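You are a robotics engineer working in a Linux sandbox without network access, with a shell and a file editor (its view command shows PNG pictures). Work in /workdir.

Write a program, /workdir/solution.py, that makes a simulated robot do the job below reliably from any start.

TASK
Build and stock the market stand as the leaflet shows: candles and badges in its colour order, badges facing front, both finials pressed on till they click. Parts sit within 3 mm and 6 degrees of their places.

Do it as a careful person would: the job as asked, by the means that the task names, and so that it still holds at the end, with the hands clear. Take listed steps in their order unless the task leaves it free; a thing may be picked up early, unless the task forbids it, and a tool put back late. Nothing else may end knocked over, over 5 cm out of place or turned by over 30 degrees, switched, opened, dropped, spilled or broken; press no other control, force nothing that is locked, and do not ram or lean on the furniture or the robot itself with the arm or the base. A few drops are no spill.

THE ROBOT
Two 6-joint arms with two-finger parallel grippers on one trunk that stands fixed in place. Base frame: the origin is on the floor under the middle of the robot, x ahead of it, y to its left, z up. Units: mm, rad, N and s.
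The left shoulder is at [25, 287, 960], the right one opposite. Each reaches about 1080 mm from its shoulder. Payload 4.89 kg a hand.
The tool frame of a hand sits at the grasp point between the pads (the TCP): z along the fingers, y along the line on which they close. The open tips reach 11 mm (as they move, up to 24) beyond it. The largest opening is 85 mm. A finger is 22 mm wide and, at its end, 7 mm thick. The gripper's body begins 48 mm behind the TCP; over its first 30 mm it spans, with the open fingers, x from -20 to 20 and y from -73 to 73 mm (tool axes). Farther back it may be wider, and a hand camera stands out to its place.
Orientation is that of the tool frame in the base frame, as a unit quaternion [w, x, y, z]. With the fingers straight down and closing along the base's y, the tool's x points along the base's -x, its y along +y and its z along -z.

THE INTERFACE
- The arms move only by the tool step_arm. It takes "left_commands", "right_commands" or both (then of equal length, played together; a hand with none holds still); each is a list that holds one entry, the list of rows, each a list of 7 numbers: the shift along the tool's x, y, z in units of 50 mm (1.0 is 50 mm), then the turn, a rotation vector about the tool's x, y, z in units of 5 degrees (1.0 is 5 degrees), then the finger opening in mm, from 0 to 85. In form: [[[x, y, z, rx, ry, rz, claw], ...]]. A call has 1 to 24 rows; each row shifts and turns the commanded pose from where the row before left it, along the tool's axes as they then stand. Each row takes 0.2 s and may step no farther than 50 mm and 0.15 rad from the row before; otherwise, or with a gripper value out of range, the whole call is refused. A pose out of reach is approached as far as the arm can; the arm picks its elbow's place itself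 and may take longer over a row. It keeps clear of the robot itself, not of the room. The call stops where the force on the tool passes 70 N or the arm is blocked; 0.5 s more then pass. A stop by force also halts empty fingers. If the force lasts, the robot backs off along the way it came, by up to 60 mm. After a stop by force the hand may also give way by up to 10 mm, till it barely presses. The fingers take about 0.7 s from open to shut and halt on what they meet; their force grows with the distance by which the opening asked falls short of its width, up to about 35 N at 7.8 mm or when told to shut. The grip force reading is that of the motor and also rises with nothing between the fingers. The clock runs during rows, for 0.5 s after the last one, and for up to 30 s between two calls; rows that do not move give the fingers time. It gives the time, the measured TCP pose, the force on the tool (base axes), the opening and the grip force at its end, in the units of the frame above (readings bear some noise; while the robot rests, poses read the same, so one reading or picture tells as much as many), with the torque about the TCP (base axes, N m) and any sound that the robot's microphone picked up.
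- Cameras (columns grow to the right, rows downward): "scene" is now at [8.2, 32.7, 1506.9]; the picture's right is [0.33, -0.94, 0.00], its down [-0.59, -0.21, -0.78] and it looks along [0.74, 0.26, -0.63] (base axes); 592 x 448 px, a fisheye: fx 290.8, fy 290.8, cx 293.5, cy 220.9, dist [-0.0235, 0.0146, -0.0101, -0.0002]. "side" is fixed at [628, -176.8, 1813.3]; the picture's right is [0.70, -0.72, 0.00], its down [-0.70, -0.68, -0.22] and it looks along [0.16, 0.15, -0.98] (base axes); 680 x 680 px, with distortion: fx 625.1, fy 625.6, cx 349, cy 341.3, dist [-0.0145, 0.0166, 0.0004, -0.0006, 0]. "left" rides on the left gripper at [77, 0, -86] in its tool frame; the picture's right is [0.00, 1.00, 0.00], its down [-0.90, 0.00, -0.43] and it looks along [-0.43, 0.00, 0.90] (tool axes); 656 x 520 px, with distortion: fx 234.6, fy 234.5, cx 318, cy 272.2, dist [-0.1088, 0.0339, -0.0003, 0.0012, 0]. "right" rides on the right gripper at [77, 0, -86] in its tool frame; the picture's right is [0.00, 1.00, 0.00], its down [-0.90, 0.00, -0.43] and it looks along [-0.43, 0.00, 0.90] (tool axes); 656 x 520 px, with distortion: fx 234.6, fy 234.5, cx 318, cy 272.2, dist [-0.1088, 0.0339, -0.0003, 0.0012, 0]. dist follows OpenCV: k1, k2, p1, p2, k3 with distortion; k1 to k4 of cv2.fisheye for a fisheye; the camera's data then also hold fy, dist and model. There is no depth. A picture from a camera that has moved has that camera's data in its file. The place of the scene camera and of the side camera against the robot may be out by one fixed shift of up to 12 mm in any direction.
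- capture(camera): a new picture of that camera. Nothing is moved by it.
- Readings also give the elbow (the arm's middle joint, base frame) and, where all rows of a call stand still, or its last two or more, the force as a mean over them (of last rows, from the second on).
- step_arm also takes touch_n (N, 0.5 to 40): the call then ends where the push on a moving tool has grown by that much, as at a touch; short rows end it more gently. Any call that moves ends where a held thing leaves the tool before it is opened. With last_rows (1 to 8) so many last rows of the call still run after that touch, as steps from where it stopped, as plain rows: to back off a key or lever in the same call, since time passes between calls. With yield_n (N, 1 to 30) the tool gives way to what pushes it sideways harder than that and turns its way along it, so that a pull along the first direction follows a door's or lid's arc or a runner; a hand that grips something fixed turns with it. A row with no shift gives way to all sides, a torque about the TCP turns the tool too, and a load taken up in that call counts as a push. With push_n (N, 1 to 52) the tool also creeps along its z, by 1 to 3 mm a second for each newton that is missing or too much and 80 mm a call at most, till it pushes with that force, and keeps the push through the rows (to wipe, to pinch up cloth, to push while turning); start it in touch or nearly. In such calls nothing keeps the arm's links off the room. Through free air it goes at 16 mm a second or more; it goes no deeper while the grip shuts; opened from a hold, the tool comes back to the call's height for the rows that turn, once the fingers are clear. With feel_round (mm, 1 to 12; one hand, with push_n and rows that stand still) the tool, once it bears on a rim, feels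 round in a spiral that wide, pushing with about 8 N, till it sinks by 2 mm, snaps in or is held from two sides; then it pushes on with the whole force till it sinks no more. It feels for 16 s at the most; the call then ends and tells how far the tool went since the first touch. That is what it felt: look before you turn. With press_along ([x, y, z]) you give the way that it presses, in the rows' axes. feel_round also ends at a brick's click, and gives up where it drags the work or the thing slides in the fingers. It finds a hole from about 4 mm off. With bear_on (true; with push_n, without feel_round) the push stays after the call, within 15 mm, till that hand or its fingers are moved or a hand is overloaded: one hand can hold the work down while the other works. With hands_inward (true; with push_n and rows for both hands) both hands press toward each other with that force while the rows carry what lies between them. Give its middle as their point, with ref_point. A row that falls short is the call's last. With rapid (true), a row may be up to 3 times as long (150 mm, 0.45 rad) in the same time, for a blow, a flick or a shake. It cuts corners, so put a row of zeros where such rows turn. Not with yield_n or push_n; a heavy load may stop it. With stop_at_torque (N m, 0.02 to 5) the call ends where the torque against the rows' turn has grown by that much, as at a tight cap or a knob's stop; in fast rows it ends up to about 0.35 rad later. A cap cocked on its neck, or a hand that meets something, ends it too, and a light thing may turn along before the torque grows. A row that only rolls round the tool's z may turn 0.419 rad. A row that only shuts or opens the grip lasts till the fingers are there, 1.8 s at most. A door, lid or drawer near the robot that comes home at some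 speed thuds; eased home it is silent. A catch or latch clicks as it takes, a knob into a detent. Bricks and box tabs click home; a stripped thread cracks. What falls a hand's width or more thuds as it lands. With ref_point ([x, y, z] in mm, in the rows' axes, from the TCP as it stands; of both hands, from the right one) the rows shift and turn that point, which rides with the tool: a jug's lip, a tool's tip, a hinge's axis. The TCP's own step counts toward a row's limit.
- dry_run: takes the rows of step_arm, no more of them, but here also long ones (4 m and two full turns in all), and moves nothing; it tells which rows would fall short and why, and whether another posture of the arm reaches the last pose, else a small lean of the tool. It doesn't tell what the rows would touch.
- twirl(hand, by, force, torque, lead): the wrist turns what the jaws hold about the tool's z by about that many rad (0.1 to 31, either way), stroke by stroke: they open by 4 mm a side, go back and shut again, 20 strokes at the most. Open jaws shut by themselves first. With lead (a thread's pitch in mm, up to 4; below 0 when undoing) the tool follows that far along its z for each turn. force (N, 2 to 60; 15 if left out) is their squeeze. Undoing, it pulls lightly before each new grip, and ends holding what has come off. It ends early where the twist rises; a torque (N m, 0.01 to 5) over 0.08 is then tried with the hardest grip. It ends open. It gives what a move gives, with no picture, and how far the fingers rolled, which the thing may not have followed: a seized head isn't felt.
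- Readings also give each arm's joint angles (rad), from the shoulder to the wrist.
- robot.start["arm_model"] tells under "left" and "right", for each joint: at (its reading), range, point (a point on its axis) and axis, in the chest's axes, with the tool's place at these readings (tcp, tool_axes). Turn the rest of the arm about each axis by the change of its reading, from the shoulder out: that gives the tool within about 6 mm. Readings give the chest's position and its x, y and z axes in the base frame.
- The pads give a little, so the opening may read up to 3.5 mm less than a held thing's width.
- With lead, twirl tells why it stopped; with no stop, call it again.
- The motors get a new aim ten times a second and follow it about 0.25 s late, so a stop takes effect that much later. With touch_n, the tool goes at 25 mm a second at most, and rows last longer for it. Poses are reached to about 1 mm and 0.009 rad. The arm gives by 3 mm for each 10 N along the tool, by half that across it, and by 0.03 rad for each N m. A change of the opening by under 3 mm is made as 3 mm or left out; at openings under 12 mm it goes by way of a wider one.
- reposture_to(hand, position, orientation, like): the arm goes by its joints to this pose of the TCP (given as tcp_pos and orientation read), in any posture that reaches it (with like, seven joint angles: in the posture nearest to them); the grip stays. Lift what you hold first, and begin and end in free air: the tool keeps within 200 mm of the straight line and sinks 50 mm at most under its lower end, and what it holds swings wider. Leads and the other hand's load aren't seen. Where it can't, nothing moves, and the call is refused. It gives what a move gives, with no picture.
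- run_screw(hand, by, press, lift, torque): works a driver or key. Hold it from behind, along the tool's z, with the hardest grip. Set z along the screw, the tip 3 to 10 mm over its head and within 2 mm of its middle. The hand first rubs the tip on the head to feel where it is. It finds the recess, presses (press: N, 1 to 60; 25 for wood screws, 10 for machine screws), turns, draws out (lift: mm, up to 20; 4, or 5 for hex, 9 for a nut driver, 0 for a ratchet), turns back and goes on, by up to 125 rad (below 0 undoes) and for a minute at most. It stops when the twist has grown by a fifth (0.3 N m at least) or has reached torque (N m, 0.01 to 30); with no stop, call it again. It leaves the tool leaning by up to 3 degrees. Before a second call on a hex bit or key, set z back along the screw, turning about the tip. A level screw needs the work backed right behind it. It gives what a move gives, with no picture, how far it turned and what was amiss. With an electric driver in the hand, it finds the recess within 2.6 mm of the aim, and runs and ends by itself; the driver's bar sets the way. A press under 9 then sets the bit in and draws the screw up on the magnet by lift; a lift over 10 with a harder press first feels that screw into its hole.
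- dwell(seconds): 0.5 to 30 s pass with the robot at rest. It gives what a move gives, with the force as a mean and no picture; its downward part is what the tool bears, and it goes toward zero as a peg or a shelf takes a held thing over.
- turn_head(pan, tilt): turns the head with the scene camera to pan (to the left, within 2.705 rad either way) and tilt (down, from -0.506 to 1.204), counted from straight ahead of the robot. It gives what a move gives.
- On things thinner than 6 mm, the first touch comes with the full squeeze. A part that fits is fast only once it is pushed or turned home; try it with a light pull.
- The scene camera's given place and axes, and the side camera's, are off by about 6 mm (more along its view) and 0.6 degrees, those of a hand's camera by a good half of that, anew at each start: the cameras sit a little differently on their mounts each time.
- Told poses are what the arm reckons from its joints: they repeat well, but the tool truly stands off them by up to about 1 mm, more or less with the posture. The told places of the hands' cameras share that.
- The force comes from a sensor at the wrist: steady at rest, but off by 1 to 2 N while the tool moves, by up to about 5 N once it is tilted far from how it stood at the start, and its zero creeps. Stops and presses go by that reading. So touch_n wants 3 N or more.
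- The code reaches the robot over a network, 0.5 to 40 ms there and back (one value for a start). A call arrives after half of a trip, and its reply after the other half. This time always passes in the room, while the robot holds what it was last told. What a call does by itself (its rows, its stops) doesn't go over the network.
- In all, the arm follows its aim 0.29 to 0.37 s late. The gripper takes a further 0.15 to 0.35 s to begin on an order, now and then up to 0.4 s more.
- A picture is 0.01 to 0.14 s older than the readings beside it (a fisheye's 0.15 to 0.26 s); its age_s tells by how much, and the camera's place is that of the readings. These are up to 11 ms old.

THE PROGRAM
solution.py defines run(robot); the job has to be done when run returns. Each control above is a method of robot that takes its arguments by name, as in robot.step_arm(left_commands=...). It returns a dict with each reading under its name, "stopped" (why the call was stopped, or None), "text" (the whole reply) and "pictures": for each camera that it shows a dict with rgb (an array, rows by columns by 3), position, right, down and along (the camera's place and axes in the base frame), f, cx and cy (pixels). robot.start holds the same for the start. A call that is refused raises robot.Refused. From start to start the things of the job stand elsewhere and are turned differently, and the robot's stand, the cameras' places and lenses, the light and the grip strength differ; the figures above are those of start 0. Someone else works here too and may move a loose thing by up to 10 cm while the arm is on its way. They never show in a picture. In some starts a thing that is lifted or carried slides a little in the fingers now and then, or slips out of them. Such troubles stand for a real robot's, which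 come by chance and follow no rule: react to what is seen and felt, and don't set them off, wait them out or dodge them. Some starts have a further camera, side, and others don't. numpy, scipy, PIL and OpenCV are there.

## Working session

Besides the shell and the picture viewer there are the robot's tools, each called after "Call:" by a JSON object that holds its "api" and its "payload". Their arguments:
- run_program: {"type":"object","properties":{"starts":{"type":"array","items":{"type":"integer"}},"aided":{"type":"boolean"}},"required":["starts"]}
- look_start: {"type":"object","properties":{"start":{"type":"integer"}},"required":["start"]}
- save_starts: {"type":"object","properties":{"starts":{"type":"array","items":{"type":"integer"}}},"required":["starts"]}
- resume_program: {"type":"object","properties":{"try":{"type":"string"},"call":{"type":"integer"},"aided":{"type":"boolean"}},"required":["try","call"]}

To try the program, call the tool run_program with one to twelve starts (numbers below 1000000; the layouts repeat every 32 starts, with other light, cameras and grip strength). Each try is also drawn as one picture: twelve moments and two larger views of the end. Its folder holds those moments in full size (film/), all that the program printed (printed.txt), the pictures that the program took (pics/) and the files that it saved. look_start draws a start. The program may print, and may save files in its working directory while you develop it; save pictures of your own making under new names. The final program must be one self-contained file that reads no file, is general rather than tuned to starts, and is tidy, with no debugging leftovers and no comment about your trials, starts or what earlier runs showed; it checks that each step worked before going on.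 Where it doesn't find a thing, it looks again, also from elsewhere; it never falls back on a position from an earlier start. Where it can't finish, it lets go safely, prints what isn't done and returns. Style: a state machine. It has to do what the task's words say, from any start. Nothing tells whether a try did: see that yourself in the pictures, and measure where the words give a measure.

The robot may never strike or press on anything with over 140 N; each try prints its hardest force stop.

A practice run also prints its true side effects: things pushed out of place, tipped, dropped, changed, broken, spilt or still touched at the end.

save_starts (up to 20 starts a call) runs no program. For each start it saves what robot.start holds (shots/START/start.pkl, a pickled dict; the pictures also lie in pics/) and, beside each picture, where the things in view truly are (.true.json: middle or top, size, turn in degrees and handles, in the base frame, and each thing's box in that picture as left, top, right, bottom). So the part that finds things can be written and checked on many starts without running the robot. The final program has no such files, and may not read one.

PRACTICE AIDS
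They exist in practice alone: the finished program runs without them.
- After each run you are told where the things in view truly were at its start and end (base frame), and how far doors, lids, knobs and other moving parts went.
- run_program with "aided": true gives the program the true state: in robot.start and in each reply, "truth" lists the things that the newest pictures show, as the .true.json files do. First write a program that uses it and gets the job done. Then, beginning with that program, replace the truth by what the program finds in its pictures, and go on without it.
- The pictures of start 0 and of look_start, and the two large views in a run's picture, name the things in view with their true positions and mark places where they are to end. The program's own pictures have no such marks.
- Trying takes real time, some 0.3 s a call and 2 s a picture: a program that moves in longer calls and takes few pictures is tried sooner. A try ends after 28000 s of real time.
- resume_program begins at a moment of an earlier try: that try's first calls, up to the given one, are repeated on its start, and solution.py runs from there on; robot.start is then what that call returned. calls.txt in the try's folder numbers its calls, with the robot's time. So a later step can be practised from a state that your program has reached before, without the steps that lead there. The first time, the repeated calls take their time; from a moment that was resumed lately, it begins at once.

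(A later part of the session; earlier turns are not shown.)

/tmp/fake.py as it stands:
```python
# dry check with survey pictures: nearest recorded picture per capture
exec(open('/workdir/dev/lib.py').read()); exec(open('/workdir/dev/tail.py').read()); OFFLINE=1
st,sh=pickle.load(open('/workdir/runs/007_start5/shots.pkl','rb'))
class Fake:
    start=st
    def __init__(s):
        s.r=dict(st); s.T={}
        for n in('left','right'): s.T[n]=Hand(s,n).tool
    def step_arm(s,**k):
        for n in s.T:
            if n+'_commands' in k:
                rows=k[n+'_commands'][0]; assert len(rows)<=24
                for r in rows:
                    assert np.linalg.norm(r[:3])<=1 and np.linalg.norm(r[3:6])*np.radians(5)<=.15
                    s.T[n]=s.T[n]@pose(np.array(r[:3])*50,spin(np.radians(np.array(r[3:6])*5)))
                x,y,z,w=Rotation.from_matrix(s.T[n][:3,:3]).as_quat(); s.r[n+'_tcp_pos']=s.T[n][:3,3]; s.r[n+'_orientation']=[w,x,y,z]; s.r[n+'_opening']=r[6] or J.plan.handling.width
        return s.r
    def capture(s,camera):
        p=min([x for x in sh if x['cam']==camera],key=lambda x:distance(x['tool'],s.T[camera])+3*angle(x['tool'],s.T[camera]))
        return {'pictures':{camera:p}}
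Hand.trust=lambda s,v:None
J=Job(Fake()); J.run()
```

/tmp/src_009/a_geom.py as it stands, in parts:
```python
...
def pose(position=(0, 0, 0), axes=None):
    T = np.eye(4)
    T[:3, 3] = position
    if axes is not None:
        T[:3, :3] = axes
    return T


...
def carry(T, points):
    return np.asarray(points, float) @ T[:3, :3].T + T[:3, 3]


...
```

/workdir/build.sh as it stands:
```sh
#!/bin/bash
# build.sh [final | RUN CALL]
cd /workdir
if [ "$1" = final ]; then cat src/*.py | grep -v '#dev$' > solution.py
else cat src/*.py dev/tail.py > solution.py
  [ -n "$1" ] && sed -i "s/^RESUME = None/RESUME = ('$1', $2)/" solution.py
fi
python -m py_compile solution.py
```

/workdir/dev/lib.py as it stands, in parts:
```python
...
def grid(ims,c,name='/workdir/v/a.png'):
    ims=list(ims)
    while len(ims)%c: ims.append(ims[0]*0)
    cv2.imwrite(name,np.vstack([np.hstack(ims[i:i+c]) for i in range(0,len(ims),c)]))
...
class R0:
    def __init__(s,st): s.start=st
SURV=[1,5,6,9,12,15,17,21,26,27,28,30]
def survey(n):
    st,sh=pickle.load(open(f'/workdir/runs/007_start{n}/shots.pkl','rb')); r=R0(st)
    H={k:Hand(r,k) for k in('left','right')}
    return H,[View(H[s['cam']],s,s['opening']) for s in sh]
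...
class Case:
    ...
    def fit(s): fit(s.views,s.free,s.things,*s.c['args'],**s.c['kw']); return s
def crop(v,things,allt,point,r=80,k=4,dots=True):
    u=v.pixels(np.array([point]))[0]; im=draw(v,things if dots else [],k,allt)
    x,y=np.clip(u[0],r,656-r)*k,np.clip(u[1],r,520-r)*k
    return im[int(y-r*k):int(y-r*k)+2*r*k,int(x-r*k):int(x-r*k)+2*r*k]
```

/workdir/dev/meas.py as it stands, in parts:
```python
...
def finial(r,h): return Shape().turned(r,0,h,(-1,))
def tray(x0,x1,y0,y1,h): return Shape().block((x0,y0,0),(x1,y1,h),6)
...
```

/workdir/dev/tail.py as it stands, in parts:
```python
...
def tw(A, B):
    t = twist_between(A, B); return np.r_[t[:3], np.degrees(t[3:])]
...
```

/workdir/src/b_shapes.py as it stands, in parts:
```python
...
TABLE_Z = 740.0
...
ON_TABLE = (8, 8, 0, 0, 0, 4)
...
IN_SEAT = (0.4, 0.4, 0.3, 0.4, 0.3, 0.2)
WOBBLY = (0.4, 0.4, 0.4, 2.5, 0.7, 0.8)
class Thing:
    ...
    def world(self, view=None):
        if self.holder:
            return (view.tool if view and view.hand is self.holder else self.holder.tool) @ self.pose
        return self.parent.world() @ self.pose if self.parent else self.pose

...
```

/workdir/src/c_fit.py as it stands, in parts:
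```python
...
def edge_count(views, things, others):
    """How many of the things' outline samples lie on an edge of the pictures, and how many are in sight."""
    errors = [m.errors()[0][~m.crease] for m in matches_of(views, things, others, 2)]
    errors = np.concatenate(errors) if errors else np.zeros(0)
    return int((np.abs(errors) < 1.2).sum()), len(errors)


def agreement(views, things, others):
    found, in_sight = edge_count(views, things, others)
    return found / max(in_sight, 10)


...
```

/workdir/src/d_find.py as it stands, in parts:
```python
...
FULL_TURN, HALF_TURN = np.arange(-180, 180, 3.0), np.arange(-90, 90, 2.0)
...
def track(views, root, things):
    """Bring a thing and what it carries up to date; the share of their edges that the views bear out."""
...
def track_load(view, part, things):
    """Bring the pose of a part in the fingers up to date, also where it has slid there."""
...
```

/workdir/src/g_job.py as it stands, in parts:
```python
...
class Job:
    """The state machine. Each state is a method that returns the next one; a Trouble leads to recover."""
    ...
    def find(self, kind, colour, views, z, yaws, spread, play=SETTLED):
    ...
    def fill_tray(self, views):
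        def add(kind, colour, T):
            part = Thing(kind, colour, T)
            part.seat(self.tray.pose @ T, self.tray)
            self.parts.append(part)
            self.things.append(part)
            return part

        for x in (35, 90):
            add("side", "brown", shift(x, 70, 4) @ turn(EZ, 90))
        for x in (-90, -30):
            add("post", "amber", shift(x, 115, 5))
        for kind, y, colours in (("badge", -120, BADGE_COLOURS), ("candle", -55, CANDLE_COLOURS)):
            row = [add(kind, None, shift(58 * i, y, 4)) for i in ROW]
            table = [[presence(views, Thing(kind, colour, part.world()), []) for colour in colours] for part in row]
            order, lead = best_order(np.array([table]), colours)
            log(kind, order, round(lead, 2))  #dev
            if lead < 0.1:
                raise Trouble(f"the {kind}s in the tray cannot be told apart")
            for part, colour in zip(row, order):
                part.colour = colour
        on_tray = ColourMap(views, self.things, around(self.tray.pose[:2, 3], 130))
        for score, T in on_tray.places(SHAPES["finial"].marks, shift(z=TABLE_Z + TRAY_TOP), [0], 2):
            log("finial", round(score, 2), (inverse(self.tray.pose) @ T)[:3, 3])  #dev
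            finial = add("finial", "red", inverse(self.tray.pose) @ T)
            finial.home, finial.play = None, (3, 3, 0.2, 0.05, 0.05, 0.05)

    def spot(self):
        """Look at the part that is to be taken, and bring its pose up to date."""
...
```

```bash
cd /workdir && sed -i 's/^    start=st$/    start=st; Refused=KeyError/; s/J.plan.handling.width/J.plan.grip.width/' /tmp/fake.py && sed -i 's/^J=Job(Fake()); J.run()/_t=track\ntrack=lambda *a:(_t(*a) and 0) or 1\npresence_=presence\nJ=Job(Fake())\nrl=J.read_leaflet\ndef rl2():\n    global presence,track,track_load,refit,fit\n    presence=lambda *a:1; track=lambda *a:1; track_load=refit=fit=lambda *a:None\n    return rl()\nJ.read_leaflet=rl2; J.run()/' /tmp/fake.py && time python /tmp/fake.py 2>&1 | cut -c1-170 | head -50
cat > /tmp/f4.py <<'E'
exec(open('/workdir/dev/lib.py').read())
ims=[]
for run,call in (('009_start12',374),('009_start12',403),('009_start0',295),('009_start0',322),('009_start0',177),('009_start0',476),('009_start0',153),('009_start0',535)):
    c=Case(run,call); p=c.part; v=c.view; before=p.pose; p.home=p.pose; p.play=np.array((1.5,.4,1.5,.4,2,.4))
    t=time.time(); track_load(v,p,c.things); t1=time.time()
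    for q in c.things:
        if q.parent: q.home=q.pose; q.play=WOBBLY if q.kind=='badge' else IN_SEAT
    a=track([v],c.base,c.things)
    print(p,tw(before,p.pose),edge_count([v],[p],c.things),round(t1-t,2),a,round(time.time()-t1,2))
    ims.append(crop(v,[p],c.things,carry(p.world(v),(0,0,25)),r=56,k=4))
grid(ims,4)
E
python /tmp/f4.py
```

```text
[0 0s p0] find base 0.79 [799.4 -78.8 740. ] -158.6 0.0 0.96
[0 0s p0] find tray 0.71 [ 833.3 -362.4  740. ] -93.7 0.0 0.58
[0 0s p0] find leaflet 1.0 [1081.7 -138.3  739.8] -78.3 0.1 0.98
[0 0s p0] calibrate [798.9 -79.6 740. ] -158.61 [0.98, 0.64, 0.96, 0.52, 0.98, 0.58, 0.95, 0.56, 0.97, 1.0]
[0 0s p0] badge ['purple', 'blue', 'green', 'orange'] 0.28
[0 0s p0] candle ['purple', 'red', 'yellow', 'green'] 0.33
[0 0s p0] finial 1.0 [-31.9  28.   16. ]
[0 0s p0] finial 1.0 [-89.1  44.3  16. ]
[0 0s p0] calibrate [798.6 -79.6 740. ] -158.59 [0.98, 0.96, 0.96, 0.95, 1.0, 1.0, 0.73, 0.98, 0.98, 0.98]
[0 0s p0] find candle shelf 0.83 [805.9 322.1 756.6] -0.7 0.3 0.99
[0 0s p0] find badge shelf 1.0 [804.9 231.9 756.8] -0.7 0.1 0.96
[0 0s p0] find sign 1.0 [804.3 156.7 755.7] -0.7 0.2 1.0
[0 0s p0] leads 0.32 0.29 ['blue', 'orange', 'purple', 'green'] ['yellow', 'purple', 'green', 'red']
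The leaflet shows the badges blue, orange, purple, green and the candles yellow, purple, green, red.
[0 0s p0] slide to [738.6 -59.6 740. ] -89 right 10.0
[0 0s p0] grasp 20.0 [0. 0. 0.] [ 0. -0. -0.]
[0 0s p0] slid None [0. 0. 0.] 20.0 [0. 0. 0.]
[0 0s p0] again base [738.6 -59.6 740. ] -88.6 [0. 0. 0. 0. 0. 0.] 1 0.01
[0 0s p0] == brown side right [ 0. 24.  0.] 0.6
[0 0s p0] grasp 9.0 [0. 0. 0.] [ 0.  0. -0.]
[0 0s p0] sight part [0. 0. 0. 0. 0. 0.] (17, 70) root [0. 0. 0.] 1
[0 0s p0] sink 9 [ 0.   0.  -5.5]  [0. 0. 0.]
[0 0s p0] sight part [0. 0. 0. 0. 0. 0.] (17, 70) root [0. 0. 0.] 1
[0 0s p0] settle [ 0.   0.  -5.5 -0.  -0.   0. ]
[0 0s p0] verify [0. 0. 0. 0. 0. 0.] (0, 51) 1
[0 0s p0] == brown side right [0. 8. 0.] 0.0
[0 0s p0] grasp 9.0 [0. 0. 0.] [-0. -0.  0.]
[0 0s p0] sight part [0. 0. 0. 0. 0. 0.] (9, 74) root [0. 0. 0.] 1
[0 0s p0] sight part [0. 0. 0. 0. 0. 0.] (9, 74) root [0. 0. 0.] 1
[0 0s p0] sink 9 [ 0.  -0.  -5.5]  [0. 0. 0.]
[0 0s p0] sight part [0. 0. 0. 0. 0. 0.] (9, 74) root [0. 0. 0.] 1
[0 0s p0] settle [ 0.  -0.  -5.5 -0.  -0.   0. ]
[0 0s p0] verify [0. 0. 0. 0. 0. 0.] (3, 48) 1
[0 0s p0] == pink candle shelf left [0. 8. 0.] 0.1
[0 0s p0] grasp 54.0 [0. 0. 0.] [-0.  0.  0.]
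[0 0s p0] sight part [0. 0. 0. 0. 0. 0.] (22, 150) root [0. 0. 0.] 1
[0 0s p0] sight part [0. 0. 0. 0. 0. 0.] (22, 150) root [0. 0. 0.] 1
[0 0s p0] sink 9 [ 0.  0. -6.]  [0. 0. 0.]
[0 0s p0] sight part [0. 0. 0. 0. 0. 0.] (22, 150) root [0. 0. 0.] 1
[0 0s p0] settle [ 0.  0. -6.  0. -0. -0.]
[0 0s p0] verify [0. 0. 0. 0. 0. 0.] (0, 0) 1
[0 0s p0] == teal badge shelf left [0. 8. 0.] 0.1
[0 0s p0] grasp 54.0 [0. 0. 0.] [ 0. -0.  0.]
[0 0s p0] sight part [0. 0. 0. 0. 0. 0.] (21, 182) root [0. 0. 0.] 1
[0 0s p0] sink 9 [ 0.  0. -6.]  [0. 0. 0.]
[0 0s p0] sight part [0. 0. 0. 0. 0. 0.] (21, 182) root [0. 0. 0.] 1
[0 0s p0] settle [ 0.  0. -6.  0.  0. -0.]
[0 0s p0] verify [0. 0. 0. 0. 0. 0.] (0, 0) 1
[0 0s p0] == blue badge right [180.   8.   0.] 0.7
[0 0s p0] grasp 6.0 [0. 0. 0.] [ 0. -0.  0.]
amber post [ 0.4 -0.1 -0.   0.   0.6 -0. ] (50, 54) 0.03 0.8215686274509804 0.63
amber post [-0.8  0.3  0.9  0.4  0.8 -0. ] (54, 59) 0.02 0.7293729372937293 0.73
yellow candle [ 0.6 -0.4 -0.6 -0.3  0.1  0. ] (48, 50) 0.02 0.8210023866348448 0.25
purple candle [ 1.2 -0.1  0.  -0.2 -0.4  0. ] (48, 49) 0.02 0.8303287380699894 0.27
blue badge [-0.2  0.2 -0.2  0.1  0.  -0. ] (49, 52) 0.02 0.9323943661971831 0.13
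red finial [-2.   0.3  0.2  0.  -0.9  0. ] (31, 31) 0.02 0.8817391304347826 0.34
teal badge shelf [-0.2 -0.3 -2.6 -0.  -0.1  0. ] (172, 178) 0.03 0.9810126582278481 0.1
red finial [-1.9  0.3  0.6  0.  -0.9  0. ] (30, 31) 0.02 0.8970588235294118 0.33
real	0m13.486s
user	0m16.646s
sys	0m0.224s
```

View /workdir/v/a.png

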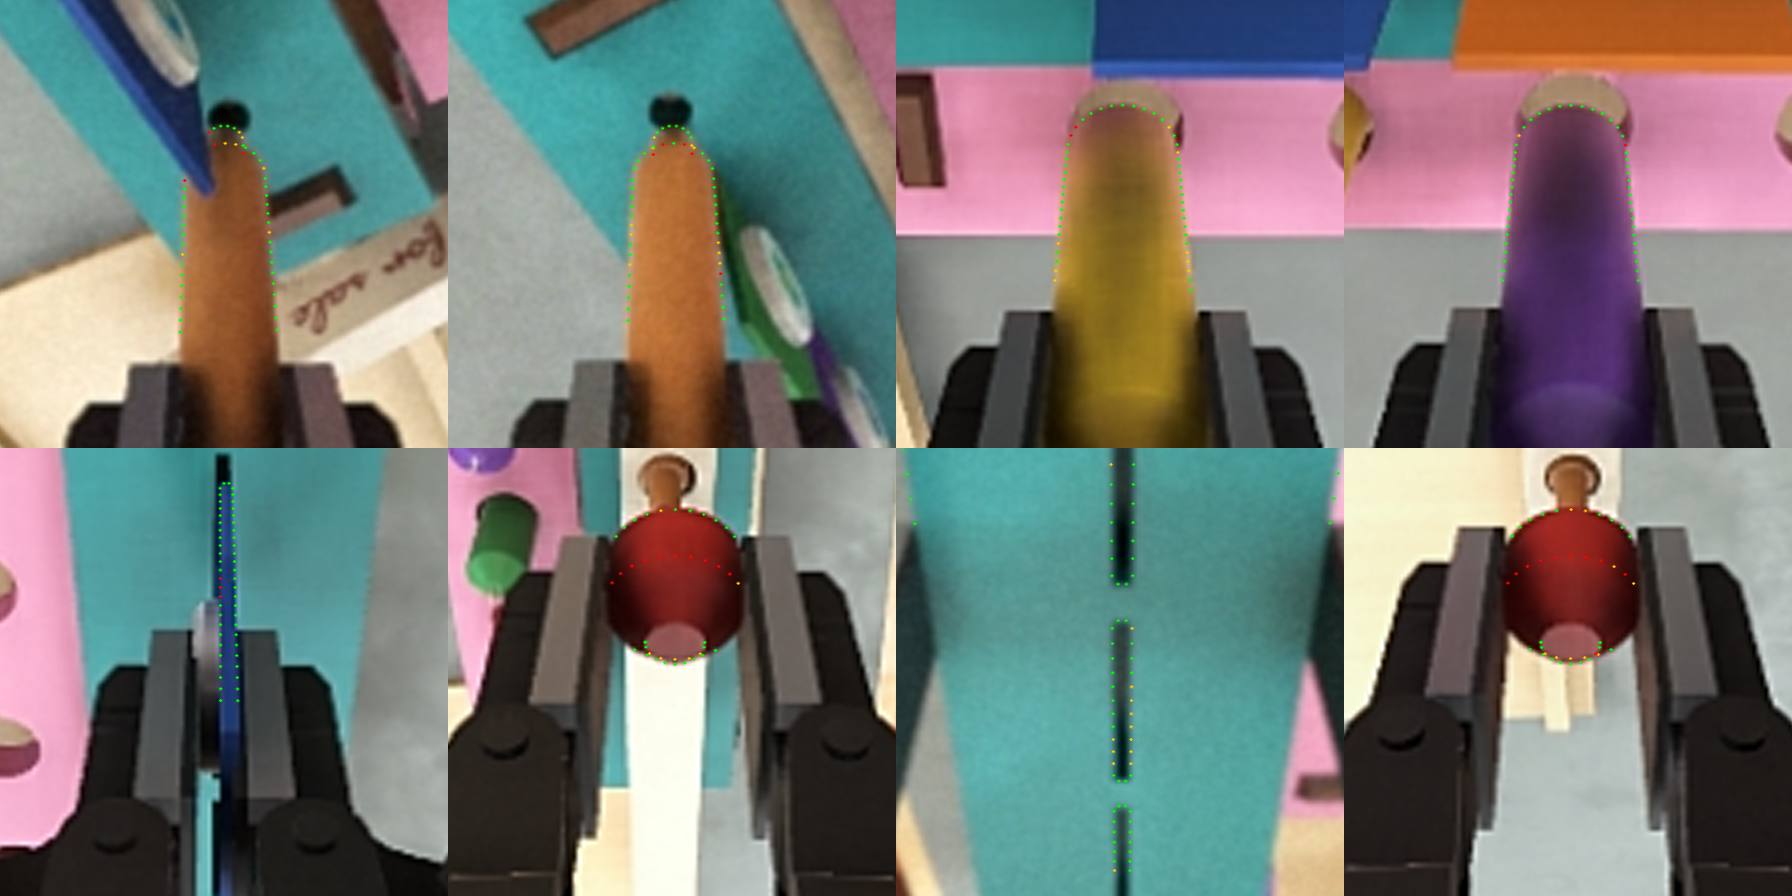

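```bash
cd /workdir && cat > /tmp/f5.py <<'E'
exec(open('/workdir/dev/lib.py').read())
ims=[]
for n in SURV:
    H,vs=survey(n); vs=[v for v in vs if v.hand.name=='right']
    J=Job.__new__(Job); J.things=[]; J.parts=[]; J.views=vs; import builtins
    log=lambda *a,**k:None
    J.base=J.find("base","wood",vs,TABLE_Z,FULL_TURN,ON_TABLE); J.tray=J.find("tray","wood",vs,TABLE_Z,FULL_TURN,ON_TABLE)
    fit(vs,{J.base:ON_TABLE,J.tray:ON_TABLE},J.things,(10,6,3,2,2),calibrate=True)
    J.fill_tray(vs); f=J.parts[-2:]; a=[p.pose[:2,3].copy() for p in f]
    fit(vs,{p:(8,8,.2,.05,.05,.05) for p in f},J.things,(10,6,3,2))
    print(n,a,[p.pose[:2,3] for p in f],[edge_count(vs,[p],J.things) for p in f],round(agreement(vs,[J.tray],J.things),2))
    if n in(5,9,12,17): ims.append(crop(vs[0],f,J.things,carry(J.tray.pose,(-60,30,16)),r=56,k=4))
grid(ims,4)
E
python /tmp/f5.py
```

```text
1 [array([-30.2,  29.8]), array([-90.2,  29.3])] [array([-29.7,  30. ]), array([-89.7,  30. ])] [(177, 194), (197, 220)] 0.97
5 [array([-31.9,  28. ]), array([-89.1,  44.3])] [array([-29.6,  30.2]), array([-88.7,  46.3])] [(179, 190), (174, 193)] 0.99
6 [array([-30.,  26.]), array([-90. ,  26.1])] [array([-29.7,  30.4]), array([-89.8,  30.4])] [(286, 309), (325, 358)] 0.97
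9 [array([-31.5,  28.4]), array([-87.7,  29.4])] [array([-29.4,  30.1]), array([-89.6,  30.1])] [(184, 194), (284, 312)] 0.97
12 [array([-30.,  30.]), array([-90.,  30.])] [array([-29.6,  30.2]), array([-89.8,  30.2])] [(293, 319), (300, 326)] 0.93
15 [array([-30.1,  29.9]), array([-90.1,  29.7])] [array([-29.4,  30.7]), array([-89.5,  30.7])] [(312, 348), (268, 308)] 0.97
17 [array([-30.8,  29.2]), array([-90.7,  27.7])] [array([-29.6,  30.2]), array([-89.7,  30.1])] [(187, 195), (225, 257)] 0.98
21 [array([-13.8,  14.2]), array([-89.6,  31.3])] [array([-11.4,  16.2]), array([-89.4,  30.6])] [(176, 195), (296, 351)] 0.97
26 [array([-102.4,   15.3]), array([-30.8,  29.2])] [array([-103.8,   16.5]), array([-29.8,  30.6])] [(273, 307), (269, 303)] 0.91
27 [array([-30.,  30.]), array([-90. ,  29.9])] [array([-29.4,  30.6]), array([-89.6,  30.6])] [(325, 361), (311, 337)] 0.91
28 [array([-90. ,  26.1]), array([-30.,  30.])] [array([-89.4,  30.4]), array([-29.3,  30.5])] [(283, 308), (322, 358)] 0.98
30 [array([-31.4,  28.5]), array([-87.5,  29.8])] [array([-29.1,  30. ]), array([-89.4,  30.1])] [(242, 276), (285, 331)] 0.85
```

View /workdir/v/a.png

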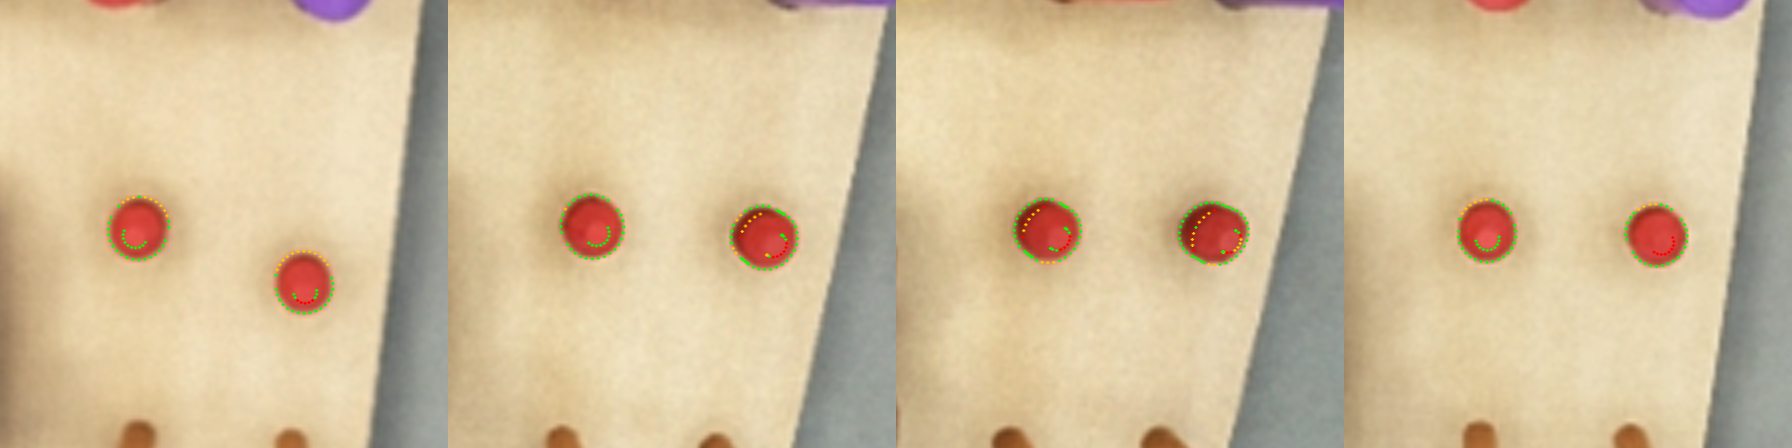

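```bash
cd /workdir && python - <<'E'
def sub(f,a,b):
    s=open(f).read(); assert s.count(a)==1,(f,a,s.count(a)); open(f,'w').write(s.replace(a,b))
sub('src/g_job.py','''            finial.home, finial.play = None, (3, 3, 0.2, 0.05, 0.05, 0.05)
''','''            finial.home, finial.play = None, (3, 3, 0.2, 0.05, 0.05, 0.05)
            fit(views, {finial: finial.play}, self.things, (8, 4, 2))
''')
E
./build.sh && python /tmp/fake.py 2>&1 | cut -c1-170 | tail -22
```

```text
[0 0s p0] press 40 [0. 0. 7.] [0. 0. 0.]
[0 0s p0] press 52 [0. 0. 7.] [0. 0. 0.]
[0 0s p0] verify [ 0.  0. -0.  0.  0.  0.] (1, 53) 1
[0 0s p0] == red finial right [0. 8. 0.] 1.2
[0 0s p0] grasp 20.0 [0. 0. 0.] [0. 0. 0.]
[0 0s p0] sight part [0. 0. 0. 0. 0. 0.] (10, 31) root [0. 0. 0.] 1
[0 0s p0] sink 9 [-0.   0.  -5.5]  [0. 0. 0.]
[0 0s p0] sink 16 [-0.   0.  -5.5]  [0. 0. 0.]
[0 0s p0] sight part [0. 0. 0. 0. 0. 0.] (10, 31) root [0. 0. 0.] 1
[0 0s p0] settle [ 0.   0.  -5.5 -0.   0.   0. ]
[0 0s p0] verify [-0.  0. -0.  0.  0.  0.] (0, 0) 1
[0 0s p0] on top right [15. -0.  0.] [0. 0. 7.] [0. 0. 0.]
[0 0s p0] press 28 [0. 0. 7.] [0. 0. 0.]
[0 0s p0] press 40 [0. 0. 7.] [0. 0. 0.]
[0 0s p0] press 52 [0. 0. 7.] [0. 0. 0.]
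[0 0s p0] verify [-0.  0. -0.  0.  0.  0.] (0, 50) 1
[0 0s p0] on top right [15. -0.  0.] [0. 0. 7.] [0. 0. 0.]
[0 0s p0] press 28 [0. 0. 7.] [0. 0. 0.]
[0 0s p0] press 40 [0. 0. 7.] [0. 0. 0.]
[0 0s p0] press 52 [0. 0. 7.] [0. 0. 0.]
[0 0s p0] verify [-0.  0. -0.  0.  0.  0.] (0, 50) 1
The stand is built and stocked.
```

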